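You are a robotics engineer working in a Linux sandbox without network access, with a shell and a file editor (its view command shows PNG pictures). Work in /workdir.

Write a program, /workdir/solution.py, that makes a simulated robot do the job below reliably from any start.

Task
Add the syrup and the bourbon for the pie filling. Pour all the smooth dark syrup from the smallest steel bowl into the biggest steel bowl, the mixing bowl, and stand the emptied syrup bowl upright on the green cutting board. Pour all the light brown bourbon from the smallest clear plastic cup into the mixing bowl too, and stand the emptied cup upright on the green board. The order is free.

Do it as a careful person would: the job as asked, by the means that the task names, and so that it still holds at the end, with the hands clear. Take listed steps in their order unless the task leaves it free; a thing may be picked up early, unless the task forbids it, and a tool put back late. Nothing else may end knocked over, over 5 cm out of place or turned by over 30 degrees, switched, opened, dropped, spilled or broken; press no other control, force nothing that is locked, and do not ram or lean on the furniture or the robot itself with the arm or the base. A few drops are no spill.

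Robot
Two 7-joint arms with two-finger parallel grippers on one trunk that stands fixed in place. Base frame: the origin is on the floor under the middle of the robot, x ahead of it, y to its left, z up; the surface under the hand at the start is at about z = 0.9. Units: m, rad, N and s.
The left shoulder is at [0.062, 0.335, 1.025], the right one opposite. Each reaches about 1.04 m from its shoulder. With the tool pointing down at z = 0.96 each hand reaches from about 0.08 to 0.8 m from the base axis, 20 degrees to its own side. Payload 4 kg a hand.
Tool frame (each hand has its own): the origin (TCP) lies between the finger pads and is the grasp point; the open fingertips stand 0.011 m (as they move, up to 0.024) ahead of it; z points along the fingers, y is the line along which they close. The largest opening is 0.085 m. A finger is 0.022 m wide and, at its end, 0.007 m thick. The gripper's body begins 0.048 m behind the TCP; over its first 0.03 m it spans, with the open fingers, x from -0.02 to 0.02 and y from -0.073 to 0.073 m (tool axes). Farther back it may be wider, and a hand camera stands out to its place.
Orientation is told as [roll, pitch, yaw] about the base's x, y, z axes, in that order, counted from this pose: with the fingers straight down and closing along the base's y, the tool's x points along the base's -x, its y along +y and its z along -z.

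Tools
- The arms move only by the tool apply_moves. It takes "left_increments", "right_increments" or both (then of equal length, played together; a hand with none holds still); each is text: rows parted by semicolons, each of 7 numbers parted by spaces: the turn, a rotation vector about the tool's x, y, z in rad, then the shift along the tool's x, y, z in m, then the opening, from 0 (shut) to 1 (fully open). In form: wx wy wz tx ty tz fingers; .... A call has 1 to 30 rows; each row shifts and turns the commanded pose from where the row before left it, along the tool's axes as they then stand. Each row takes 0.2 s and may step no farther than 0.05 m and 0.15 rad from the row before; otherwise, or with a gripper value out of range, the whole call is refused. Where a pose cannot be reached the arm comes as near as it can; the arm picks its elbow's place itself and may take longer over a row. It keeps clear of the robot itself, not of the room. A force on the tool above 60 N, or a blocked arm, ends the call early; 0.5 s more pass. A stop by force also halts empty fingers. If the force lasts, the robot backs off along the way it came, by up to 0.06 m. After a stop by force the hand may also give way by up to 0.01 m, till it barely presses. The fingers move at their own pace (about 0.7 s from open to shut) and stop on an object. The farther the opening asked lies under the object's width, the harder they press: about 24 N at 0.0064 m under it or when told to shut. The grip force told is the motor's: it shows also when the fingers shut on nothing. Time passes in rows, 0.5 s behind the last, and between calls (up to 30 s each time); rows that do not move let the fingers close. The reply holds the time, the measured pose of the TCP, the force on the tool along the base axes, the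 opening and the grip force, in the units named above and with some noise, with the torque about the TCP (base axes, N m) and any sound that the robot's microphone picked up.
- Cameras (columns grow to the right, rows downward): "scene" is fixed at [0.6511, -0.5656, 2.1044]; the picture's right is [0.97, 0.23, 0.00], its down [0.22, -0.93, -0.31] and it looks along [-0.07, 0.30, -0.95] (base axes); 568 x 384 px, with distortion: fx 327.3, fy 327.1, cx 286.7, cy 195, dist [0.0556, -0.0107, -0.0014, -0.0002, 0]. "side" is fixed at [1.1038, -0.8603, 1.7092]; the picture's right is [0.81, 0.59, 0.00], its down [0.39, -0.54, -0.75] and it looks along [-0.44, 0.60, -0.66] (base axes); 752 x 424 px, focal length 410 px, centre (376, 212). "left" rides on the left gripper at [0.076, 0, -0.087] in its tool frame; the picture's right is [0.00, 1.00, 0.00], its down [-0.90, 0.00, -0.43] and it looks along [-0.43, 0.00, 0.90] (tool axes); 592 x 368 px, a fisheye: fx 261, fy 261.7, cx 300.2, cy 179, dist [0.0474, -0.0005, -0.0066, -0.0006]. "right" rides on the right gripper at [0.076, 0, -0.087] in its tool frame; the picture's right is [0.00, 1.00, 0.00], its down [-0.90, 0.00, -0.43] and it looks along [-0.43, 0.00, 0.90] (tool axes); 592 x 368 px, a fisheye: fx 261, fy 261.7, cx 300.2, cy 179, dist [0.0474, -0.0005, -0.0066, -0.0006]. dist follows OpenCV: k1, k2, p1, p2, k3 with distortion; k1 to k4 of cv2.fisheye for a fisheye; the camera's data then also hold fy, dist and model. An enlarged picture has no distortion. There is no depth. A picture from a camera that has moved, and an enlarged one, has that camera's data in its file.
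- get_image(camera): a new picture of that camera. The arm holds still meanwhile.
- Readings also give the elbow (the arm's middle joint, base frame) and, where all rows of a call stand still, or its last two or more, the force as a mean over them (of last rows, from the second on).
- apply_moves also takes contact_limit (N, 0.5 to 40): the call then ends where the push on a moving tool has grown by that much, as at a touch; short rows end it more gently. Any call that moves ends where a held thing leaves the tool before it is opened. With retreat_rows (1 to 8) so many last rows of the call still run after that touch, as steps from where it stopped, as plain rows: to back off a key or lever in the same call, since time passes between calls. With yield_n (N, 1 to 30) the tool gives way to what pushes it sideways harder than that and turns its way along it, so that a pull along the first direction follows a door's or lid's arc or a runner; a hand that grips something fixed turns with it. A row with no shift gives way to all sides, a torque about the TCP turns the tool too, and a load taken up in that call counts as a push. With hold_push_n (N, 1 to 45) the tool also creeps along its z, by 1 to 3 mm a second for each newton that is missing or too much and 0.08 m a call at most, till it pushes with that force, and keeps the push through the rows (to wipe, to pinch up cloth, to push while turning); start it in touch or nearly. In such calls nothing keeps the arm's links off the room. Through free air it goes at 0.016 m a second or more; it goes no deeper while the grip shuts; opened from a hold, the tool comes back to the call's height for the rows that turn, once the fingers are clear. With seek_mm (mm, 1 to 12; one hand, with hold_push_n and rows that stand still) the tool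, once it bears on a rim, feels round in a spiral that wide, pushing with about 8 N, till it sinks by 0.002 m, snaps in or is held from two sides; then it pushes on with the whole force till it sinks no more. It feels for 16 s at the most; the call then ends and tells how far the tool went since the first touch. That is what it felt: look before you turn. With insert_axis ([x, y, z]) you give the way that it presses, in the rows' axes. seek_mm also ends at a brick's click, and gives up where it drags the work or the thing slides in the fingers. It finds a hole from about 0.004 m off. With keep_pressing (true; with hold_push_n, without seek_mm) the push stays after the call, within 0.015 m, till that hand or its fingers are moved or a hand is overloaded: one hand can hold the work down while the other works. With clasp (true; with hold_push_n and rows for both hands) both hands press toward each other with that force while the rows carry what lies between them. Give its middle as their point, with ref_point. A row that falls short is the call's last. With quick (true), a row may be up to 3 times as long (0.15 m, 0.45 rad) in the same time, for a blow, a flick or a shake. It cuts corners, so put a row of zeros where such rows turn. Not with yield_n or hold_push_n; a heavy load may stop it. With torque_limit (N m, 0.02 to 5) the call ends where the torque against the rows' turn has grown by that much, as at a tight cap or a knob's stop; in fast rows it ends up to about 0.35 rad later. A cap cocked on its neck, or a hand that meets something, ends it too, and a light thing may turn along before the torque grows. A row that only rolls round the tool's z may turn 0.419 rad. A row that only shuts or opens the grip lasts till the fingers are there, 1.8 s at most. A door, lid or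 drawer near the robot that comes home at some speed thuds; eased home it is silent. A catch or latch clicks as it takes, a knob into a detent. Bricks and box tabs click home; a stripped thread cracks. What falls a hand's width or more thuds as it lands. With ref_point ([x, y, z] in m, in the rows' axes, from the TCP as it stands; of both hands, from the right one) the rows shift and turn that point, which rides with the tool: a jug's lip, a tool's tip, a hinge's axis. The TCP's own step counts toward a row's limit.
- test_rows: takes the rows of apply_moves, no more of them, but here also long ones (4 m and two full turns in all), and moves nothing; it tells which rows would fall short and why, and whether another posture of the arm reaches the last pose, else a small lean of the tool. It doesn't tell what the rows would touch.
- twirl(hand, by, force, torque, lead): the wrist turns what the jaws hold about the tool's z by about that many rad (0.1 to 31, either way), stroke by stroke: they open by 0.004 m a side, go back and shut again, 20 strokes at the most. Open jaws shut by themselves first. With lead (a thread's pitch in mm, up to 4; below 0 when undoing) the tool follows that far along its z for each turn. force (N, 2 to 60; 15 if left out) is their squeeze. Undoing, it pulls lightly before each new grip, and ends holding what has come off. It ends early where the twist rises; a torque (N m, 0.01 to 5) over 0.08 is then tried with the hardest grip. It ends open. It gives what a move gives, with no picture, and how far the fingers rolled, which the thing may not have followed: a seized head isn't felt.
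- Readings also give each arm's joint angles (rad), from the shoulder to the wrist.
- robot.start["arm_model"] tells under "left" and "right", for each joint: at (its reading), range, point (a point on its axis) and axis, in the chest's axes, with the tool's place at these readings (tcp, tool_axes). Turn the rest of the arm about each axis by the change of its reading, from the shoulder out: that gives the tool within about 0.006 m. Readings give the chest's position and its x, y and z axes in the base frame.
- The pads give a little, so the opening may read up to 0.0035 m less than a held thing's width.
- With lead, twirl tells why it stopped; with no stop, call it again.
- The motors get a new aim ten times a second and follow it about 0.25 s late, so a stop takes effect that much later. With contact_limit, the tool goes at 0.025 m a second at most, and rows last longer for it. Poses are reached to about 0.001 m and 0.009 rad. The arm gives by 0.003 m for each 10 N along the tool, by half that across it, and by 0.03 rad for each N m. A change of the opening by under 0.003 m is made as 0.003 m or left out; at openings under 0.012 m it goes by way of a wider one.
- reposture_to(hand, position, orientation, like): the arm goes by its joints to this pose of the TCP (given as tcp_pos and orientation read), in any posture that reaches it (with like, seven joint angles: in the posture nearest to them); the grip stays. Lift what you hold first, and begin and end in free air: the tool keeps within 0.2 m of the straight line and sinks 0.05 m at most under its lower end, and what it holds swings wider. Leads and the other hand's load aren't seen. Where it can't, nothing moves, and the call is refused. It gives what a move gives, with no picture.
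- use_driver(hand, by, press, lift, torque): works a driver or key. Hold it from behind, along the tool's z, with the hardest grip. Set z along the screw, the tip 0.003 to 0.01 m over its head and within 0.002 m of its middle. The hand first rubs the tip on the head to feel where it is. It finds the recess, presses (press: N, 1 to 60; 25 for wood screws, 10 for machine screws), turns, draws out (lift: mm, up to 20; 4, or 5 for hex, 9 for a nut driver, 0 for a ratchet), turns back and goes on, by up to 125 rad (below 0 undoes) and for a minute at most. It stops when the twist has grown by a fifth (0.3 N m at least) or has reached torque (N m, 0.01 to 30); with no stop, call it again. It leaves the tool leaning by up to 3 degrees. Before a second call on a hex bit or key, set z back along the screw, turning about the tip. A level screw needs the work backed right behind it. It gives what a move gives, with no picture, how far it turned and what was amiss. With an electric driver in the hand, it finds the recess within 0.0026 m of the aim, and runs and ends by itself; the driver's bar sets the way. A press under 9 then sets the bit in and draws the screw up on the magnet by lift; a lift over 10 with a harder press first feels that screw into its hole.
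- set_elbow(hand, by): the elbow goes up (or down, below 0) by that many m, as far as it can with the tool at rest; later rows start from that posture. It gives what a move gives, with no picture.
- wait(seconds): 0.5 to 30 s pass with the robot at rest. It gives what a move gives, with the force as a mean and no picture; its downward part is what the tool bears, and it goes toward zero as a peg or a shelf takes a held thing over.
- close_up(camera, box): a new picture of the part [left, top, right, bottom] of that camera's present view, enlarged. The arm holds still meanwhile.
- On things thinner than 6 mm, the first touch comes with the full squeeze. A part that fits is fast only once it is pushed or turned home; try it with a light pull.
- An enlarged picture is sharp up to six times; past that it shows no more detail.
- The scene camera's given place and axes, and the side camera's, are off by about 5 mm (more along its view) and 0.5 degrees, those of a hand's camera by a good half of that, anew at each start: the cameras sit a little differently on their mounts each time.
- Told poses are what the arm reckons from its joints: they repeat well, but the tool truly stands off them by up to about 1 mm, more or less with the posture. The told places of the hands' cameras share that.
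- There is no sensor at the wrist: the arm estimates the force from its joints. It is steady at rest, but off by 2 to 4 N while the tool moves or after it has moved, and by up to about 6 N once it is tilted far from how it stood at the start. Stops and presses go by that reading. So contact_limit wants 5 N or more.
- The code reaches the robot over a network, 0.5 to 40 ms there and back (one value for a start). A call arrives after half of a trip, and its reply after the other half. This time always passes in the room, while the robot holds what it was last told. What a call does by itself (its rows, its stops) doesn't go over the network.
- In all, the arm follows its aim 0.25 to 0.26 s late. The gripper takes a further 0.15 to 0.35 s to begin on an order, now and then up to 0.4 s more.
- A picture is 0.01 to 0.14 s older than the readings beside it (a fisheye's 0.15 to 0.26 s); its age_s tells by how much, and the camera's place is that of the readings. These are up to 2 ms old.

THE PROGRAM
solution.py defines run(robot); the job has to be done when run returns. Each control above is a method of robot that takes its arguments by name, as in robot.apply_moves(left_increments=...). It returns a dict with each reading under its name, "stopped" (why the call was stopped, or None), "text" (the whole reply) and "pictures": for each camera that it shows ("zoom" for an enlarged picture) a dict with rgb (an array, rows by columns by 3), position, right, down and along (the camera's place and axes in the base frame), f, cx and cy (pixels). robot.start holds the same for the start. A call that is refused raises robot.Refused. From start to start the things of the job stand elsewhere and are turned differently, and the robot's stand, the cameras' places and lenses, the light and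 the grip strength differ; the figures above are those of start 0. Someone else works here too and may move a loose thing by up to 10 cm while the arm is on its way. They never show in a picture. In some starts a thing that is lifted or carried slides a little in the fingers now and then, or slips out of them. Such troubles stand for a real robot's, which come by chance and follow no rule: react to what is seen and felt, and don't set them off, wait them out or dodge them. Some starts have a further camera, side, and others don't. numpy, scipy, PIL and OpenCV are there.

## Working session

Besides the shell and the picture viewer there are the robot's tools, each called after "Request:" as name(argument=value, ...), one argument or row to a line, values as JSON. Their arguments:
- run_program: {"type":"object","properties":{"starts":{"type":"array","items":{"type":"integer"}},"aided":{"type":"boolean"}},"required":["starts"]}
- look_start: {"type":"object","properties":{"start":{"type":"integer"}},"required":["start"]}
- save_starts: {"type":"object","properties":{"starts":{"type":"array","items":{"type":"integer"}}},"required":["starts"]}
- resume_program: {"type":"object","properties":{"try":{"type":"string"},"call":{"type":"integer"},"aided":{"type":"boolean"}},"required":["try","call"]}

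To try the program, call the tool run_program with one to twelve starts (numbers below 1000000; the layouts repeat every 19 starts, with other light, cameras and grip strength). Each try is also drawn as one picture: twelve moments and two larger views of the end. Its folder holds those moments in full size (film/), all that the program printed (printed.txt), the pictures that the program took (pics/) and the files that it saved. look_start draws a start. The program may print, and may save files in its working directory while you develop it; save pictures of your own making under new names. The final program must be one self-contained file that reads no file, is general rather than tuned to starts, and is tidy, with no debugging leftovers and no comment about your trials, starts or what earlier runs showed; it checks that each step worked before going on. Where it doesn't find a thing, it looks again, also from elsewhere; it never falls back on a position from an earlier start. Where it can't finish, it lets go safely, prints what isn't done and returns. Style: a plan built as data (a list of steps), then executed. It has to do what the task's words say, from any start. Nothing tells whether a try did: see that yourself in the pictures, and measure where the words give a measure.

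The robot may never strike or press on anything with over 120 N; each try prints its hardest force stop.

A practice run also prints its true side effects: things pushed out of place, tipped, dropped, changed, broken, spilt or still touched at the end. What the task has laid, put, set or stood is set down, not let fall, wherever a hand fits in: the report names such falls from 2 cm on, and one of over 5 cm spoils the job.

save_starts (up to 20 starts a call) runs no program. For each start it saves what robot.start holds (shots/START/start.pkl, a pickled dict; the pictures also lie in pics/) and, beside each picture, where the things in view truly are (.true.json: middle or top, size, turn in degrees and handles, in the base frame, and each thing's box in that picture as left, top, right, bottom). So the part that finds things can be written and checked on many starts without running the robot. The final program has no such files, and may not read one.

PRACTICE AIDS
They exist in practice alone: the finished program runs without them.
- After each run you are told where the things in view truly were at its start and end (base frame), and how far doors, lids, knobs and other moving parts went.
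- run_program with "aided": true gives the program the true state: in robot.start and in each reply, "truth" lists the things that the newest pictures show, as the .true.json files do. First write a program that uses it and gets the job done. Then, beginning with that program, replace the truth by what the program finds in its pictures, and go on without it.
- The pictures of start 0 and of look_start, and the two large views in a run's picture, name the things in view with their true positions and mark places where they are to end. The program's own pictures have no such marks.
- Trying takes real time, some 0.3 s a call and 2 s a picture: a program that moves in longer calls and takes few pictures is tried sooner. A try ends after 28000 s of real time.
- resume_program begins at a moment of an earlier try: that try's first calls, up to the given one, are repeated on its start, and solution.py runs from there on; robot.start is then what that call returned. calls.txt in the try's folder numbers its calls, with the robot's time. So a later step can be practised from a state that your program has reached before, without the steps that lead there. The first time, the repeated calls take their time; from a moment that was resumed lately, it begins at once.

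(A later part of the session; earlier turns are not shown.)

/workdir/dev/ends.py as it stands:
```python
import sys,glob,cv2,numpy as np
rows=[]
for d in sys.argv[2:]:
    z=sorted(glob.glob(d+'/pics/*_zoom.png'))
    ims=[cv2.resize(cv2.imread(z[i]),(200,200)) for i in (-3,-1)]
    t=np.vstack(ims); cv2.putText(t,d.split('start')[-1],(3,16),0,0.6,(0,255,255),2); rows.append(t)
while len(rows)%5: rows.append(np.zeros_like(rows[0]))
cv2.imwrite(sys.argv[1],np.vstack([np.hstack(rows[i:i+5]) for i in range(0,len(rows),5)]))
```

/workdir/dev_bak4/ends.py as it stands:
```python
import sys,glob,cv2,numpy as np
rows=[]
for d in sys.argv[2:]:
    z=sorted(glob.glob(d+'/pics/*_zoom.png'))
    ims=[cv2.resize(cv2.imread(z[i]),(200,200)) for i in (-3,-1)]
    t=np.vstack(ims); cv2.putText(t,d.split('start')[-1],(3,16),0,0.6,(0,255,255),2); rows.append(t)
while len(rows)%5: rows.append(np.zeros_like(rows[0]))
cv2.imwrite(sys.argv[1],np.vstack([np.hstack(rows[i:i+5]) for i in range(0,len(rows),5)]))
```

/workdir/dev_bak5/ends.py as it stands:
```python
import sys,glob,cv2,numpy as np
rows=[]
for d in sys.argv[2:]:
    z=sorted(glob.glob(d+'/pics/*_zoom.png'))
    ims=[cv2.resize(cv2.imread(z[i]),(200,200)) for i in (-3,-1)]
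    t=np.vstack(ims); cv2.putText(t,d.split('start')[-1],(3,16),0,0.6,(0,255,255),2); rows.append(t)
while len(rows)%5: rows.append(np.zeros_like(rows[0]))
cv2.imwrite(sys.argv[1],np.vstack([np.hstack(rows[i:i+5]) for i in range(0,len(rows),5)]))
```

Request:
run_program(
  starts=[3002,3003,3004,3005,3006,3007,3008,3009,3010,3011,3012,3013],
  aided=false,
)

```text
start 3002: the program ran to its end; ended at 207 s after 121 calls; force stops 0; side effects: none; picture: runs/034_start3002/film.png
truly, at the start (base frame, m): syrup bowl middle [0.793, 0.238, 0.924], turned -93.0 degrees; mixing bowl middle [0.525, -0.248, 0.969], turned 90.0 degrees; green cutting board top [0.467, -0.414, 0.914], turned 90.0 degrees; portion cup middle [0.855, 0.101, 0.923], turned 119.0 degrees; egg bowl middle [0.408, -0.03, 0.929], turned 90.0 degrees; egg yolk middle [0.396, -0.05, 0.909]; egg yolk middle [0.432, -0.03, 0.909]; egg yolk middle [0.397, -0.009, 0.909]; chocolate chip bowl middle [0.438, 0.354, 0.929], turned 90.0 degrees; sugar cup middle [0.56, 0.002, 0.938], turned 90.0 degrees; side towel middle [0.275, 0.301, 0.919], its own corners [[0.189, 0.183, 0.932], [0.227, 0.198, 0.925], [0.308, 0.196, 0.932], [0.302, 0.192, 0.927]], 15% lying open
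truly, at the end (base frame, m): syrup bowl middle [0.331, -0.404, 0.939], turned -166.0 degrees; mixing bowl middle [0.525, -0.248, 0.969], turned 90.0 degrees; green cutting board top [0.467, -0.414, 0.914], turned 90.0 degrees; portion cup middle [0.289, -0.187, 0.938], turned 87.0 degrees; balloon whisk middle [0.479, -0.533, 0.942], turned -2.0 degrees; rubber spatula middle [0.472, -0.649, 0.92], turned 2.0 degrees; pastry shell middle [0.517, -0.937, 0.927], turned 90.0 degrees; tart dish middle [0.517, -0.937, 0.922], turned 90.0 degrees
The job is done.

start 3003: the program ran to its end; ended at 218 s after 126 calls; force stops 0; side effects: none; picture: runs/034_start3003/film.png
truly, at the start (base frame, m): syrup bowl middle [0.895, 0.205, 0.924], turned 171.0 degrees; mixing bowl middle [0.525, -0.248, 0.969], turned 90.0 degrees; green cutting board top [0.467, -0.414, 0.914], turned 90.0 degrees; portion cup middle [0.816, 0.02, 0.923], turned 134.0 degrees; chocolate chip bowl middle [0.438, 0.354, 0.929], turned 90.0 degrees; side towel middle [0.275, 0.301, 0.919], its own corners [[0.189, 0.183, 0.932], [0.226, 0.198, 0.925], [0.308, 0.196, 0.932], [0.302, 0.192, 0.927]], 15% lying open; pecan bowl middle [0.52, 0.195, 0.926], turned 90.0 degrees; egg bowl middle [0.408, -0.03, 0.929], turned 90.0 degrees; egg yolk middle [0.396, -0.05, 0.909]; egg yolk middle [0.397, -0.009, 0.909]; egg yolk middle [0.432, -0.03, 0.909]; sugar cup middle [0.56, 0.002, 0.938], turned 90.0 degrees; butter cup middle [0.663, 0.063, 0.938], turned 90.0 degrees
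truly, at the end (base frame, m): syrup bowl middle [0.289, -0.346, 0.939], turned 56.0 degrees; mixing bowl middle [0.525, -0.248, 0.969], turned 90.0 degrees; green cutting board top [0.467, -0.414, 0.914], turned 90.0 degrees; portion cup middle [0.304, -0.195, 0.938], turned 71.0 degrees; balloon whisk middle [0.479, -0.533, 0.942], turned -2.0 degrees; rubber spatula middle [0.472, -0.649, 0.92], turned 2.0 degrees; pastry shell middle [0.517, -0.937, 0.927], turned 90.0 degrees; tart dish middle [0.517, -0.937, 0.922], turned 90.0 degrees
The job is done.

start 3004: the program ran to its end; ended at 214 s after 117 calls; force stops 0; side effects: none; picture: runs/034_start3004/film.png
truly, at the start (base frame, m): syrup bowl middle [0.746, 0.35, 0.924], turned 180.0 degrees; mixing bowl middle [0.475, -0.248, 0.969], turned 90.0 degrees; green cutting board top [0.417, -0.414, 0.914], turned 90.0 degrees; portion cup middle [0.869, 0.031, 0.923], turned -50.0 degrees; egg bowl middle [0.358, -0.03, 0.929], turned 90.0 degrees; pecan bowl middle [0.47, 0.195, 0.926], turned 90.0 degrees; egg yolk middle [0.346, -0.05, 0.909]; egg yolk middle [0.347, -0.009, 0.909]; sugar cup middle [0.51, 0.002, 0.938], turned 90.0 degrees; egg yolk middle [0.382, -0.03, 0.909]; side towel middle [0.225, 0.301, 0.919], its own corners [[0.139, 0.183, 0.932], [0.177, 0.198, 0.925], [0.258, 0.196, 0.932], [0.252, 0.191, 0.927]], 15% lying open; chocolate chip bowl middle [0.388, 0.354, 0.929], turned 90.0 degrees; butter cup middle [0.613, 0.063, 0.938], turned 90.0 degrees; cutting board middle [0.417, -0.414, 0.908], turned 92.0 degrees; non-slip mat middle [0.464, -0.385, 0.901], turned 91.0 degrees
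truly, at the end (base frame, m): syrup bowl middle [0.237, -0.197, 0.939], turned 54.0 degrees; mixing bowl middle [0.475, -0.248, 0.969], turned 90.0 degrees; green cutting board top [0.417, -0.414, 0.914], turned 90.0 degrees; portion cup middle [0.255, -0.441, 0.938], turned -120.0 degrees; rubber spatula middle [0.422, -0.649, 0.92], turned 2.0 degrees; balloon whisk middle [0.429, -0.533, 0.942], turned -2.0 degrees; pastry shell middle [0.467, -0.937, 0.927], turned 90.0 degrees; tart dish middle [0.467, -0.937, 0.922], turned 90.0 degrees; sheet pan middle [0.467, -0.955, 0.913], turned 87.0 degrees
The job is done.

start 3005: the program ran to its end; ended at 209 s after 115 calls; force stops 0; side effects: none; picture: runs/034_start3005/film.png
truly, at the start (base frame, m): syrup bowl middle [0.738, 0.374, 0.924], turned -17.0 degrees; mixing bowl middle [0.525, -0.248, 0.969], turned 90.0 degrees; green cutting board top [0.467, -0.414, 0.914], turned 90.0 degrees; portion cup middle [0.796, 0.032, 0.923], turned 29.0 degrees; egg bowl middle [0.408, -0.03, 0.929], turned 90.0 degrees; egg yolk middle [0.397, -0.009, 0.909]; egg yolk middle [0.396, -0.05, 0.909]; pecan bowl middle [0.52, 0.195, 0.926], turned 90.0 degrees; egg yolk middle [0.432, -0.03, 0.909]; sugar cup middle [0.56, 0.002, 0.938], turned 90.0 degrees; side towel middle [0.275, 0.301, 0.919], its own corners [[0.189, 0.183, 0.932], [0.227, 0.198, 0.925], [0.308, 0.196, 0.932], [0.302, 0.191, 0.927]], 15% lying open; chocolate chip bowl middle [0.438, 0.354, 0.929], turned 90.0 degrees
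truly, at the end (base frame, m): syrup bowl middle [0.322, -0.415, 0.939], turned -122.0 degrees; mixing bowl middle [0.525, -0.248, 0.969], turned 90.0 degrees; green cutting board top [0.467, -0.414, 0.914], turned 90.0 degrees; portion cup middle [0.305, -0.196, 0.938], turned -43.0 degrees; balloon whisk middle [0.479, -0.533, 0.942], turned -2.0 degrees; rubber spatula middle [0.472, -0.649, 0.92], turned 2.0 degrees; pastry shell middle [0.517, -0.937, 0.927], turned 90.0 degrees; tart dish middle [0.517, -0.937, 0.922], turned 90.0 degrees
The job is done.

start 3006: the program ran to its end; ended at 212 s after 120 calls; force stops 0; side effects: none; picture: runs/034_start3006/film.png
truly, at the start (base frame, m): syrup bowl middle [0.796, 0.112, 0.924], turned -47.0 degrees; mixing bowl middle [0.475, -0.298, 0.969], turned 90.0 degrees; green cutting board top [0.417, -0.464, 0.914], turned 90.0 degrees; portion cup middle [0.931, -0.287, 0.923], turned 63.0 degrees; chocolate chip bowl middle [0.388, 0.304, 0.929], turned 90.0 degrees; side towel middle [0.225, 0.251, 0.919], its own corners [[0.139, 0.133, 0.932], [0.177, 0.148, 0.925], [0.258, 0.146, 0.932], [0.252, 0.142, 0.927]], 15% lying open; pecan bowl middle [0.47, 0.145, 0.926], turned 90.0 degrees; egg bowl middle [0.358, -0.08, 0.929], turned 90.0 degrees; egg yolk middle [0.346, -0.1, 0.909]; egg yolk middle [0.382, -0.08, 0.909]; egg yolk middle [0.347, -0.059, 0.909]; cutting board middle [0.417, -0.464, 0.908], turned 92.0 degrees; butter cup middle [0.613, 0.013, 0.938], turned 90.0 degrees
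truly, at the end (base frame, m): syrup bowl middle [0.241, -0.241, 0.939], turned -131.0 degrees; mixing bowl middle [0.475, -0.298, 0.969], turned 90.0 degrees; green cutting board top [0.417, -0.464, 0.914], turned 90.0 degrees; portion cup middle [0.252, -0.435, 0.938], turned 116.0 degrees; balloon whisk middle [0.429, -0.583, 0.942], turned -2.0 degrees; rubber spatula middle [0.422, -0.699, 0.92], turned 2.0 degrees; pastry shell middle [0.467, -0.987, 0.927], turned 90.0 degrees; tart dish middle [0.467, -0.987, 0.922], turned 90.0 degrees
The job is done.

start 3007: the program ran to its end; ended at 203 s after 115 calls; force stops 0; side effects: none; picture: runs/034_start3007/film.png
truly, at the start (base frame, m): syrup bowl middle [0.846, 0.273, 0.924], turned -83.0 degrees; mixing bowl middle [0.525, -0.198, 0.969], turned 90.0 degrees; green cutting board top [0.467, -0.364, 0.914], turned 90.0 degrees; portion cup middle [0.916, -0.227, 0.923], turned -36.0 degrees; egg bowl middle [0.408, 0.02, 0.929], turned 90.0 degrees; egg yolk middle [0.397, 0.041, 0.909]; egg yolk middle [0.432, 0.02, 0.909]; egg yolk middle [0.396, 0.0, 0.909]; sugar cup middle [0.56, 0.052, 0.938], turned 90.0 degrees; pecan bowl middle [0.52, 0.245, 0.926], turned 90.0 degrees; side towel middle [0.275, 0.351, 0.919], its own corners [[0.189, 0.233, 0.932], [0.226, 0.248, 0.925], [0.308, 0.246, 0.932], [0.302, 0.242, 0.927]], 15% lying open; cutting board middle [0.467, -0.364, 0.908], turned 92.0 degrees; non-slip mat middle [0.514, -0.335, 0.901], turned 91.0 degrees
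truly, at the end (base frame, m): syrup bowl middle [0.33, -0.356, 0.939], turned -161.0 degrees; mixing bowl middle [0.525, -0.198, 0.969], turned 90.0 degrees; green cutting board top [0.467, -0.364, 0.914], turned 90.0 degrees; portion cup middle [0.289, -0.233, 0.938], turned 56.0 degrees; rubber spatula middle [0.472, -0.599, 0.92], turned 2.0 degrees; balloon whisk middle [0.479, -0.483, 0.942], turned -2.0 degrees; pastry shell middle [0.517, -0.887, 0.927], turned 90.0 degrees; tart dish middle [0.517, -0.887, 0.922], turned 90.0 degrees; sheet pan middle [0.517, -0.905, 0.913], turned 87.0 degrees
The job is done.

start 3008: the program ran to its end; ended at 195 s after 115 calls; force stops 0; side effects: none; picture: runs/034_start3008/film.png
truly, at the start (base frame, m): syrup bowl middle [0.816, 0.346, 0.924], turned -89.0 degrees; mixing bowl middle [0.525, -0.198, 0.969], turned 90.0 degrees; green cutting board top [0.467, -0.364, 0.914], turned 90.0 degrees; portion cup middle [0.926, 0.146, 0.923], turned 155.0 degrees; egg bowl middle [0.408, 0.02, 0.929], turned 90.0 degrees; egg yolk middle [0.396, 0.0, 0.909]; egg yolk middle [0.432, 0.02, 0.909]; egg yolk middle [0.397, 0.041, 0.909]; chocolate chip bowl middle [0.438, 0.404, 0.929], turned 90.0 degrees; side towel middle [0.275, 0.351, 0.919], its own corners [[0.189, 0.233, 0.932], [0.227, 0.248, 0.925], [0.308, 0.246, 0.932], [0.302, 0.241, 0.927]], 15% lying open; sugar cup middle [0.56, 0.052, 0.938], turned 90.0 degrees
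truly, at the end (base frame, m): syrup bowl middle [0.315, -0.368, 0.939], turned 163.0 degrees; mixing bowl middle [0.525, -0.198, 0.969], turned 90.0 degrees; green cutting board top [0.467, -0.364, 0.914], turned 90.0 degrees; portion cup middle [0.283, -0.193, 0.938], turned 114.0 degrees; rubber spatula middle [0.472, -0.599, 0.92], turned 2.0 degrees; balloon whisk middle [0.479, -0.483, 0.942], turned -2.0 degrees; pastry shell middle [0.517, -0.887, 0.927], turned 90.0 degrees; tart dish middle [0.517, -0.887, 0.922], turned 90.0 degrees; sheet pan middle [0.517, -0.905, 0.913], turned 87.0 degrees
The job is done.

start 3009: the program ran to its end; ended at 209 s after 115 calls; force stops 0; side effects: none; picture: runs/034_start3009/film.png
truly, at the start (base frame, m): syrup bowl middle [0.935, 0.241, 0.924], turned 119.0 degrees; mixing bowl middle [0.525, -0.248, 0.969], turned 90.0 degrees; green cutting board top [0.467, -0.414, 0.914], turned 90.0 degrees; portion cup middle [0.783, -0.246, 0.923], turned -20.0 degrees; chocolate chip bowl middle [0.438, 0.354, 0.929], turned 90.0 degrees; side towel middle [0.275, 0.301, 0.919], its own corners [[0.189, 0.183, 0.932], [0.227, 0.198, 0.925], [0.308, 0.196, 0.932], [0.302, 0.191, 0.927]], 15% lying open; pecan bowl middle [0.52, 0.195, 0.926], turned 90.0 degrees; egg yolk middle [0.397, -0.009, 0.909]; egg bowl middle [0.408, -0.03, 0.929], turned 90.0 degrees; egg yolk middle [0.396, -0.05, 0.909]; egg yolk middle [0.432, -0.03, 0.909]; sugar cup middle [0.56, 0.002, 0.938], turned 90.0 degrees; cutting board middle [0.467, -0.414, 0.908], turned 92.0 degrees; butter cup middle [0.663, 0.063, 0.938], turned 90.0 degrees
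truly, at the end (base frame, m): syrup bowl middle [0.329, -0.411, 0.939], turned 26.0 degrees; mixing bowl middle [0.525, -0.248, 0.969], turned 90.0 degrees; portion cup middle [0.287, -0.184, 0.938], turned 66.0 degrees; balloon whisk middle [0.479, -0.533, 0.942], turned -2.0 degrees; rubber spatula middle [0.472, -0.649, 0.92], turned 1.0 degrees; pastry shell middle [0.517, -0.937, 0.927], turned 90.0 degrees; tart dish middle [0.517, -0.937, 0.922], turned 90.0 degrees
The job is done.

start 3010: the program ran to its end; ended at 212 s after 116 calls; force stops 0; side effects: none; picture: runs/034_start3010/film.png
truly, at the start (base frame, m): syrup bowl middle [0.808, 0.216, 0.924], turned -104.0 degrees; mixing bowl middle [0.525, -0.298, 0.969], turned 90.0 degrees; green cutting board top [0.467, -0.464, 0.914], turned 90.0 degrees; portion cup middle [0.783, -0.082, 0.923], turned -60.0 degrees; egg bowl middle [0.408, -0.08, 0.929], turned 90.0 degrees; egg yolk middle [0.396, -0.1, 0.909]; pecan bowl middle [0.52, 0.145, 0.926], turned 90.0 degrees; side towel middle [0.275, 0.251, 0.919], its own corners [[0.189, 0.133, 0.932], [0.227, 0.148, 0.925], [0.308, 0.146, 0.932], [0.302, 0.141, 0.927]], 15% lying open; egg yolk middle [0.397, -0.059, 0.909]; egg yolk middle [0.432, -0.08, 0.909]; chocolate chip bowl middle [0.438, 0.304, 0.929], turned 90.0 degrees; sugar cup middle [0.56, -0.048, 0.938], turned 90.0 degrees
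truly, at the end (base frame, m): syrup bowl middle [0.289, -0.407, 0.939], turned 140.0 degrees; mixing bowl middle [0.525, -0.298, 0.969], turned 90.0 degrees; green cutting board top [0.467, -0.464, 0.914], turned 90.0 degrees; portion cup middle [0.316, -0.24, 0.938], turned -108.0 degrees; balloon whisk middle [0.479, -0.583, 0.942], turned -2.0 degrees; rubber spatula middle [0.472, -0.699, 0.92], turned 2.0 degrees
The job is done.

start 3011: the program ran to its end; ended at 214 s after 115 calls; force stops 0; side effects: none; picture: runs/034_start3011/film.png
truly, at the start (base frame, m): syrup bowl middle [0.717, 0.318, 0.924], turned -36.0 degrees; mixing bowl middle [0.475, -0.298, 0.969], turned 90.0 degrees; green cutting board top [0.417, -0.464, 0.914], turned 90.0 degrees; portion cup middle [0.785, -0.081, 0.923], turned 12.0 degrees; chocolate chip bowl middle [0.388, 0.304, 0.929], turned 90.0 degrees; side towel middle [0.225, 0.251, 0.919], its own corners [[0.139, 0.133, 0.932], [0.177, 0.148, 0.925], [0.258, 0.146, 0.932], [0.252, 0.141, 0.927]], 15% lying open; pecan bowl middle [0.47, 0.145, 0.926], turned 90.0 degrees; egg bowl middle [0.358, -0.08, 0.929], turned 90.0 degrees; egg yolk middle [0.346, -0.1, 0.909]; egg yolk middle [0.382, -0.08, 0.909]; egg yolk middle [0.347, -0.059, 0.909]; cutting board middle [0.417, -0.464, 0.908], turned 92.0 degrees; butter cup middle [0.613, 0.013, 0.938], turned 90.0 degrees
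truly, at the end (base frame, m): syrup bowl middle [0.236, -0.241, 0.939], turned -142.0 degrees; mixing bowl middle [0.475, -0.298, 0.969], turned 90.0 degrees; green cutting board top [0.417, -0.464, 0.914], turned 90.0 degrees; portion cup middle [0.257, -0.392, 0.938], turned 16.0 degrees; balloon whisk middle [0.429, -0.583, 0.942], turned -2.0 degrees; rubber spatula middle [0.422, -0.699, 0.92], turned 2.0 degrees; pastry shell middle [0.467, -0.987, 0.927], turned 90.0 degrees; tart dish middle [0.467, -0.987, 0.922], turned 90.0 degrees
The job is done.

start 3012: the program ran to its end; ended at 204 s after 118 calls; force stops 0; side effects: none; picture: runs/034_start3012/film.png
truly, at the start (base frame, m): syrup bowl middle [0.756, 0.299, 0.924], turned 135.0 degrees; mixing bowl middle [0.525, -0.248, 0.969], turned 90.0 degrees; green cutting board top [0.467, -0.414, 0.914], turned 90.0 degrees; portion cup middle [0.957, -0.044, 0.923], turned -10.0 degrees; egg bowl middle [0.408, -0.03, 0.929], turned 90.0 degrees; egg yolk middle [0.397, -0.009, 0.909]; pecan bowl middle [0.52, 0.195, 0.926], turned 90.0 degrees; egg yolk middle [0.432, -0.03, 0.909]; egg yolk middle [0.396, -0.05, 0.909]; side towel middle [0.275, 0.301, 0.919], its own corners [[0.189, 0.183, 0.932], [0.227, 0.198, 0.925], [0.308, 0.196, 0.932], [0.302, 0.191, 0.927]], 15% lying open; sugar cup middle [0.56, 0.002, 0.938], turned 90.0 degrees; chocolate chip bowl middle [0.438, 0.354, 0.929], turned 90.0 degrees; cutting board middle [0.467, -0.414, 0.908], turned 92.0 degrees
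truly, at the end (base frame, m): syrup bowl middle [0.293, -0.391, 0.939], turned 11.0 degrees; mixing bowl middle [0.525, -0.248, 0.969], turned 90.0 degrees; green cutting board top [0.467, -0.414, 0.914], turned 90.0 degrees; portion cup middle [0.299, -0.236, 0.938], turned -45.0 degrees; balloon whisk middle [0.479, -0.533, 0.942], turned -2.0 degrees; rubber spatula middle [0.472, -0.649, 0.92], turned 2.0 degrees; pastry shell middle [0.517, -0.937, 0.927], turned 90.0 degrees; tart dish middle [0.517, -0.937, 0.922], turned 90.0 degrees
The job is done.

start 3013: the program ran to its end; ended at 206 s after 115 calls; force stops 0; side effects: none; picture: runs/034_start3013/film.png
truly, at the start (base frame, m): syrup bowl middle [0.738, 0.265, 0.924], turned -73.0 degrees; mixing bowl middle [0.525, -0.298, 0.969], turned 90.0 degrees; green cutting board top [0.467, -0.464, 0.914], turned 90.0 degrees; portion cup middle [0.939, -0.098, 0.923], turned -48.0 degrees; egg bowl middle [0.408, -0.08, 0.929], turned 90.0 degrees; egg yolk middle [0.396, -0.1, 0.909]; pecan bowl middle [0.52, 0.145, 0.926], turned 90.0 degrees; side towel middle [0.275, 0.251, 0.919], its own corners [[0.189, 0.133, 0.932], [0.226, 0.148, 0.925], [0.308, 0.146, 0.932], [0.302, 0.142, 0.927]], 15% lying open; egg yolk middle [0.397, -0.059, 0.909]; egg yolk middle [0.432, -0.08, 0.909]; chocolate chip bowl middle [0.438, 0.304, 0.929], turned 90.0 degrees; sugar cup middle [0.56, -0.048, 0.938], turned 90.0 degrees
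truly, at the end (base frame, m): syrup bowl middle [0.331, -0.456, 0.939], turned 160.0 degrees; mixing bowl middle [0.525, -0.298, 0.969], turned 90.0 degrees; green cutting board top [0.467, -0.464, 0.914], turned 90.0 degrees; portion cup middle [0.309, -0.238, 0.938], turned -133.0 degrees; balloon whisk middle [0.479, -0.583, 0.942], turned -2.0 degrees; rubber spatula middle [0.472, -0.699, 0.92], turned 2.0 degrees
The job is done.
```

```bash
cd /workdir && cmp solution.py /tmp/solution_v3.py && echo same && wc -l solution.py && ls runs | tail -15 && python dev/ends.py /tmp/ends.png runs/034_start*
```

```text
same
1411 solution.py
033_start12
033_start16
033_start2
034_start3002
034_start3003
034_start3004
034_start3005
034_start3006
034_start3007
034_start3008
034_start3009
034_start3010
034_start3011
034_start3012
034_start3013
```

```bash
cd /workdir && sed -n 1,420p solution.py
```

```text
"""Pour the syrup and the bourbon into the mixing bowl and stand both vessels on the green board.

Vessels are found by their round rims: first with a fixed camera, then closely with the camera of
the hand that takes them. Grip, pouring direction and standing place are chosen by following each
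choice with a model of the arm and weighing reach, joint room and clearance.

A vessel's frame has its origin in the middle of its rim and z along its axis, out of its mouth.
"""
from collections import Counter, defaultdict
from contextlib import suppress
from dataclasses import dataclass
from itertools import product
from typing import Callable

import cv2
import numpy as np
from scipy.ndimage import maximum_filter
from scipy.spatial.transform import Rotation

TABLE_Z = 0.9
BOARD_Z = TABLE_Z + 0.014
HANDS = ("left", "right")
X, Y, Z = np.eye(3)


class Trouble(Exception):
    """A step did not work."""


class Awkward(Trouble):
    """A step can't be done with the vessel as it is held."""


# ---------------------------------------------------------------- poses (4 x 4, stacked freely)

def pose(rotation=np.eye(3), position=np.zeros(3)):
    shape = np.broadcast_shapes(np.shape(rotation)[:-2], np.shape(position)[:-1])
    out = np.zeros(shape + (4, 4))
    out[..., :3, :3], out[..., :3, 3], out[..., 3, 3] = rotation, position, 1
    return out


def turn(vector):
    vector = np.array(vector, float)
    return Rotation.from_rotvec(vector.reshape(-1, 3)).as_matrix().reshape(vector.shape + (3,))


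def turn_about(axis, angle):
    return turn(np.multiply.outer(angle, axis))


def turn_vector(rotation):
    flat = Rotation.from_matrix(np.array(rotation).reshape(-1, 3, 3))
    return flat.as_rotvec().reshape(rotation.shape[:-1])


def shifted(poses, offset):
    return pose(position=offset) @ poses


def backed(tool, distance):
    return tool @ pose(position=-distance * Z)


def carried(poses, points):
    """Points given in the poses' own axes, in the base frame."""
    return points @ np.swapaxes(poses[..., :3, :3], -1, -2) + poses[..., None, :3, 3]


def blend(start, end, shares):
    """Poses at these shares of the straight way from start to end, along a new third-last axis."""
    start, end, shares = start[..., None, :, :], end[..., None, :, :], np.asarray(shares)[:, None]
    swing = turn_vector(np.swapaxes(start[..., :3, :3], -1, -2) @ end[..., :3, :3])
    return pose(start[..., :3, :3] @ turn(swing * shares),
                start[..., :3, 3] * (1 - shares) + end[..., :3, 3] * shares)


def eased(count):
    return (1 - np.cos(np.linspace(0, np.pi, count + 1)[1:])) / 2


def through(*stops, steps=6):
    """Evenly spaced poses along straight legs between stops."""
    stops = np.broadcast_arrays(*stops)
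    shares = np.linspace(0, 1, steps + 1)[1:]
    return np.concatenate([blend(a, b, shares) for a, b in zip(stops, stops[1:])], axis=-3)


def gap_between(a, b):
    """Distance and angle between two poses."""
    step = np.linalg.inv(a) @ b
    return np.linalg.norm(step[:3, 3]), np.linalg.norm(turn_vector(step[:3, :3]))


def apart(a, b):
    """The distance between points as seen from above."""
    return np.linalg.norm(a[..., :2] - b[..., :2], axis=-1)


def lean_of(frame):
    return np.arccos(np.clip(frame[2, 2], -1, 1))


def circle(radius, z, count):
    angles = np.arange(count) * 2 * np.pi / count
    return np.c_[radius * np.cos(angles), radius * np.sin(angles), np.full(count, z)]


def tool_facing(forward, camera_side, position):
    return pose(np.c_[camera_side, np.cross(forward, camera_side), forward], position)


def tool_dipping(dip, position):
    """The tool pointing along x and down by dip, closing level, its camera on top."""
    return tool_facing([np.cos(dip), 0, -np.sin(dip)], [np.sin(dip), 0, np.cos(dip)], position)


# ---------------------------------------------------------------- the things of the job

@dataclass(frozen=True, eq=False)
class Grip:
    tool: np.ndarray        # the tool's pose in the vessel's frame
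    lips: tuple             # bearings round the rim where the stream misses the fingers
    cost: float


def rim_pinch(slant, cost):
    """One finger inside a bowl's wall and one outside, slanted along the rim.

    Most of each pad lies on the wall, since the full bowl levers itself out of a shallow pinch.
    """
    flare, radius, pad_depth, pad_ahead = np.radians(20), 0.0615, 0.01, 0.005
    side, slant = np.sign(slant), np.radians(abs(slant))
    down_wall, along_rim = np.array([np.sin(flare), 0, -np.cos(flare)]), side * Y
    forward = np.cos(slant) * down_wall + np.sin(slant) * along_rim
    camera_side = np.cos(slant) * along_rim - np.sin(slant) * down_wall
    position = -radius * X + pad_depth * down_wall - pad_ahead * forward
    lips = tuple(-side * np.radians([0, 15, 30, 45]))
    return Grip(tool_facing(forward, camera_side, position), lips, cost)


def side_clasp(dip, cost):
    """Both fingers outside a cup, just under its rim, where it is stiffest."""
    lips = tuple(np.radians([-45, -25, 0, 25, 45]))
    return Grip(tool_dipping(np.radians(dip), [0.003, 0, -0.011]), lips, cost)


@dataclass(frozen=True, eq=False)
class Vessel:
    name: str
    rim: float              # radius of the middle of the rolled rim
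    bead: float             # half the rolled rim's width
    height: float           # of the rim over the foot
    wall: tuple = ()        # radius and depth under the rim, down to the foot
    rings: tuple = ()       # radius and depth of the circles that show from above
    grips: tuple = ()
    opening: float = 1.0    # of the fingers on the way in and out
    squeeze: float = 0.0    # the opening asked to hold it; thin plastic cracks in a full squeeze
    held_width: tuple = ()  # the least and the most that the fingers read on it
    give: float = 0.0       # how far the fingers may close on it before that tells of a slide
    film: float = 0.0       # the most of its mouth that shows brown once it is emptied

    @property
    def radius(self):
        return self.rim + self.bead

    @property
    def outline(self):
        return np.vstack([circle(radius, -depth, 10) for radius, depth in self.wall])


MIXING_BOWL = Vessel("mixing bowl", 0.143, 0.004, 0.108)
SYRUP_BOWL = Vessel(
    "syrup bowl", 0.0645, 0.0035, 0.048, wall=((0.068, 0), (0.055, 0.025), (0.033, 0.048)),
    rings=((0.0675, 0.001), (0.0645, 0), (0.0615, 0.001)),
    grips=tuple(rim_pinch(side * slant, cost) for side in (-1, 1)
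                for slant, cost in ((40, 0), (28, 1), (50, 2))),
    opening=0.35, squeeze=0.0, held_width=(0.002, 0.014), give=0.0012, film=0.42)
BOURBON_CUP = Vessel(
    "bourbon cup", 0.035, 0.002, 0.045, wall=((0.037, 0), (0.026, 0.045)),
    rings=((0.0365, 0.001), (0.0335, 0.001), (0.031, 0.008), (0.025, 0.044)),
    grips=tuple(side_clasp(dip, cost) for dip, cost in ((45, 0), (35, 0.3), (55, 0.3), (25, 1.5),
                                                        (60, 0.7), (65, 1), (17, 4))),
    opening=1.0, squeeze=0.74, held_width=(0.0642, 0.078), give=0.004, film=0.2)


# ---------------------------------------------------------------- pictures

SEARCH_MIDDLE, SEARCH_HALF = np.array([0.65, -0.1]), (0.55, 0.75)
LEAST_SEEN = 0.55           # a rim of which less shows counts for less


def project(picture, points):
    offset = points - picture["position"]
    x, y, z = (offset @ picture[axis] for axis in ("right", "down", "along"))
    k = picture.get("dist")
    if picture.get("model") == "fisheye":
        off_axis = np.hypot(x, y) + 1e-9
        angle = np.arctan2(off_axis, z)
        gain = angle * np.polyval([*k[::-1], 1], angle ** 2) / off_axis
        x, y = x * gain, y * gain
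    else:
        z = np.maximum(z, 1e-3)
        x, y = x / z, y / z
        if k is not None:
            r2 = np.minimum(x * x + y * y, 2.0)
            gain = np.polyval([k[4], k[1], k[0], 1], r2)
            x, y = (x * gain + 2 * k[2] * x * y + k[3] * (r2 + 2 * x * x),
                    y * gain + 2 * k[3] * x * y + k[2] * (r2 + 2 * y * y))
    fy = picture.get("fy", picture["f"])
    return np.stack([picture["f"] * x + picture["cx"], fy * y + picture["cy"]], axis=-1)


def blurred(image, sigma):
    return cv2.GaussianBlur(image, (0, 0), sigma)


def open_view(picture, balls):
    """The pixels that none of these balls (x, y, z and radius) covers."""
    view = np.ones(picture["rgb"].shape[:2], np.uint8)
    for middle, radius in zip(balls[:, :3], balls[:, 3]):
        sight = middle - picture["position"]
        if sight @ picture["along"] > 1.5 * radius:
            facing = Rotation.align_vectors([sight], [Z])[0].as_matrix()
            outline = project(picture, carried(pose(facing, middle), circle(radius, 0, 16)))
            cv2.fillConvexPoly(view, outline.clip(-2e4, 2e4).astype(np.int32), 0)
    return view


class Flat:
    """A picture laid flat on the xy plane of a frame: rows along its x, columns along its y."""

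    def __init__(self, picture, frame, half, cell):
        self.frame, self.cell, self.eye = frame, cell, picture["position"]
        self.middle = np.ceil(np.broadcast_to(half, 2) / cell).astype(int)
        cells = np.moveaxis(np.indices(2 * self.middle + 1), 0, -1)
        self.points = self.point(cells)
        pixels = (project(picture, self.points) - 0.5).astype(np.float32)
        rgb = picture["rgb"].astype(np.float32)
        stride = np.linalg.norm(np.diff(pixels, axis=0), axis=-1)
        if np.median(stride) > 1.3:
            rgb = blurred(rgb, min(0.4 * float(np.median(stride)), 4))
        self.rgb = cv2.remap(rgb, pixels, None, cv2.INTER_CUBIC, borderMode=cv2.BORDER_REPLICATE)
        self.rgb = self.rgb.clip(0, 255)
        self.seen = cv2.remap(picture["open"], pixels, None, cv2.INTER_NEAREST) > 0
        self._edges = None

    def point(self, cells):
        return ((cells - self.middle) * self.cell) @ self.frame[:3, :2].T + self.frame[:3, 3]

    def cells_behind(self, points):
        """Where points in space show in it."""
        inverse = np.linalg.inv(self.frame)
        eye, rays = inverse[:3] @ [*self.eye, 1], (points - self.eye) @ inverse[:3, :3].T
        return (eye[:2] - rays[..., :2] * eye[2] / rays[..., 2:]) / self.cell + self.middle

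    @property
    def edges(self):
        """Each cell's edge direction as a doubled angle, nearly free of contrast and sign."""
        if self._edges is None:
            light = np.log(blurred(self.rgb, 0.8) + 25)
            gx, gy = cv2.Sobel(light, -1, 0, 1) / 8, cv2.Sobel(light, -1, 1, 0) / 8
            weight = self.seen / ((gx * gx + gy * gy).mean(axis=2) + 0.02 ** 2)
            self._edges = ((gx * gx - gy * gy).mean(axis=2) * weight,
                           (2 * gx * gy).mean(axis=2) * weight)
        return self._edges

    def roundness(self, radius, band):
        """For each cell, how fully edges follow a circle round it, from 0 to 1."""
        size = int((radius + 3 * band) / self.cell) + 1
        x, y = np.mgrid[-size:size + 1, -size:size + 1] * self.cell
        ring = np.exp(-0.5 * ((np.hypot(x, y) - radius) / band) ** 2)
        ring, twice = ring / ring.sum(), 2 * np.arctan2(y, x)
        cos, sin, seen = (cv2.filter2D(part, -1, ring * wave, borderType=cv2.BORDER_CONSTANT)
                          for part, wave in zip((*self.edges, self.seen.astype(np.float32)),
                                                (np.cos(twice), np.sin(twice), 1)))
        return (cos + sin) / np.maximum(seen, LEAST_SEEN)

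    def fit(self, curves_for, limits, counts):
        """Score and parameters, within limits, of the curves in space that edges follow best."""
        layers = np.dstack([*self.edges, self.seen.astype(np.float32)])
        steps = np.array(list(product(*(np.linspace(-1, 1, count) for count in counts)))) * limits
        best = np.zeros(len(limits))
        for reach, blur in ((1, 3.0), (0.35, 2.0), (0.12, 1.5)):
            trials = best + reach * steps
            cells = self.cells_behind(curves_for(trials)).astype(np.float32)
            row, column = np.moveaxis(cells.reshape(len(trials), -1, 2), -1, 0)
            samples = cv2.remap(blurred(layers, blur), column, row, cv2.INTER_LINEAR)
            cos, sin, seen = np.moveaxis(samples, -1, 0)
            along = np.gradient(cells, axis=-2).reshape(len(trials), -1, 2)
            twice = 2 * np.arctan2(along[..., 1], along[..., 0])
            score = -(cos * np.cos(twice) + sin * np.sin(twice)).mean(axis=1)
            score /= np.maximum(seen.mean(axis=1), LEAST_SEEN)
            index = np.argmax(score - 0.03 * ((trials / limits) ** 2).sum(axis=1))
            best = trials[index]
        return float(score[index]), best

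    def rings(self, radius, least):
        """Score and middle of every circle of this radius, the best first."""
        score = self.roundness(radius, 1.5 * self.cell)
        peaks = np.argwhere((score == maximum_filter(score, 15)) & (score > least))
        return sorted(((score[i, j], self.point(np.array([i, j]))) for i, j in peaks),
                      key=lambda ring: -ring[0])


def table_flat(picture, z):
    return Flat(picture, pose(position=[*SEARCH_MIDDLE, z]), SEARCH_HALF, 0.002)


def rim_near(picture, vessel, frame, span):
    """Score and frame of the vessel's rim, sought in the frame's plane within span of it."""
    cell = vessel.bead / 3
    flat = Flat(picture, frame, vessel.radius + 2 * vessel.bead + span, cell)
    score = flat.roundness(vessel.rim, 0.7 * vessel.bead)
    score[np.linalg.norm(flat.points - frame[:3, 3], axis=-1) > span] = 0
    i, j = np.unravel_index(score.argmax(), score.shape)
    if score[i, j] <= 0:
        return 0.0, frame
    top = np.maximum(score[i - 2:i + 3, j - 2:j + 3] - 0.85 * score[i, j], 0)
    nudge = (np.mgrid[-2:3, -2:3] * top).sum(axis=(1, 2)) / top.sum()
    return float(score[i, j]), pose(frame[:3, :3], flat.point(np.array([i, j]) + nudge))


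def seat_in_fingers(picture, vessel, tool, held):
    """Score and tool-axes frame of a held vessel that may have slid or swung between the pads."""
    flat = Flat(picture, tool @ held, vessel.radius + 0.03, vessel.bead / 3)
    rings = np.array([circle(radius, -depth, 48) for radius, depth in vessel.rings])

    def seats(slides):
        return pose(turn_about(Y, slides[..., 3]), slides[..., :3]) @ held

    score, slide = flat.fit(lambda slides: carried((tool @ seats(slides))[:, None], rings),
                            limits=[0.012, 0.003, 0.012, 0.28], counts=(9, 3, 9, 9))
    return score, seats(slide)


def finger_offset(picture, tool):
    """Score, and how far from their true place the open fingers show, in the tool's axes."""
    top, tip, root, face, back = 0.011, 0.011, -0.022, 0.0435, 0.0495
    ends = np.array([[(top, face, root), (top, face, tip)], [(top, back, root), (top, back, tip)],
                     [(-top, face, root), (-top, face, tip)], [(-top, face, tip), (top, face, tip)],
                     [(top, face, tip), (top, back, tip)]])
    ends = np.concatenate([ends, ends * [1, -1, 1]])
    lines = np.linspace(ends[:, 0], ends[:, 1], 14, axis=1)[:, 1:-1]
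    flat = Flat(picture, tool @ pose(np.c_[-Z, Y, X], [top, 0, -0.01]), (0.045, 0.07), 0.0006)
    return flat.fit(lambda shifts: carried((tool @ pose(position=shifts))[:, None], lines),
                    limits=[0.012] * 3, counts=(17,) * 3)


def round_things(picture):
    """Middle and radius of the rims of middle-sized things: tall narrow tubs and low wide bowls."""
    rings = []
    for height, radii in ((0.076, range(48, 68, 2)), (0.056, range(68, 96, 4))):
        flat = table_flat(picture, TABLE_Z + height)
        rings += [(score + 3 * radius, middle, radius) for radius in np.array(radii) / 1000
                  for score, middle in flat.rings(radius, 0.55)]
    things = []
    for _, middle, radius in sorted(rings, key=lambda ring: -ring[0]):
        if all(apart(middle, other) > 0.75 * (radius + size) for other, size in things):
            things.append((middle, max(radius, 0.058)))
    return things


def greenness(rgb):
    return (rgb[..., 1] - rgb[..., 0]) / (rgb[..., 1] + 20)


def disc(radius, cell):
    return cv2.getStructuringElement(cv2.MORPH_ELLIPSE, (2 * round(radius / cell) + 1,) * 2)


def opened(mask, radius, cell):
    """The mask without its parts that are narrower than a disc of this radius."""
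    return cv2.morphologyEx(mask.astype(np.uint8), cv2.MORPH_OPEN, disc(radius, cell)) > 0


def closed(mask, radius, cell):
    """The mask with its gaps filled that are narrower than a disc of this radius."""
    return cv2.morphologyEx(mask.astype(np.uint8), cv2.MORPH_CLOSE, disc(radius, cell)) > 0


def board_corners(flat):
    """The corners of the rectangle round the large green patches, or None."""
    green = (greenness(blurred(flat.rgb, 1)) > 0.17) & flat.seen
    green = opened(green, 0.006, flat.cell)
    _, labels, stats, _ = cv2.connectedComponentsWithStats(green.astype(np.uint8))
    areas = stats[1:, cv2.CC_STAT_AREA] * flat.cell ** 2
    if areas.sum() < 0.04:
        return None
    cells = np.argwhere(np.isin(labels, 1 + np.flatnonzero(areas > 0.1 * areas.max())))
    return flat.point(cv2.boxPoints(cv2.minAreaRect(cells.astype(np.float32))))


def inside(corners, points, margin=0.0):
    """Whether points lie over the rectangle, at least margin from its edges."""
    offset = points[..., :2] - corners[:, :2].mean(axis=0)
    sides = corners[[1, 3], :2] - corners[0, :2]
    lengths = np.linalg.norm(sides, axis=1)
    return (np.abs(offset @ sides.T) / lengths < lengths / 2 - margin).all(axis=-1)


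def hidden_by(picture, flat, vessel, middle):
    """The cells of a flat picture that an upright vessel hides from the camera."""
    rays = flat.points - picture["position"]
    hidden = np.zeros(flat.seen.shape, bool)
    for z in np.linspace(middle[2] - vessel.height, middle[2], 5):
        crossing = picture["position"] + rays * (z - picture["position"][2]) / rays[..., 2:]
        hidden |= apart(crossing, middle) < vessel.radius + 0.008
    return hidden


def board_clutter(flat, board):
    """Those of a flat picture's board cells that something lies on."""
    light = np.log(flat.rgb[..., 1] + 10)
    green = greenness(blurred(flat.rgb, 0.003 / flat.cell))
    plain = board & (green > 0.17)
    if not plain.any():
        return board
    grain = np.abs(blurred(light, 0.7) - blurred(light, 3)) * board
    grain = blurred(grain, 0.004 / flat.cell)
```

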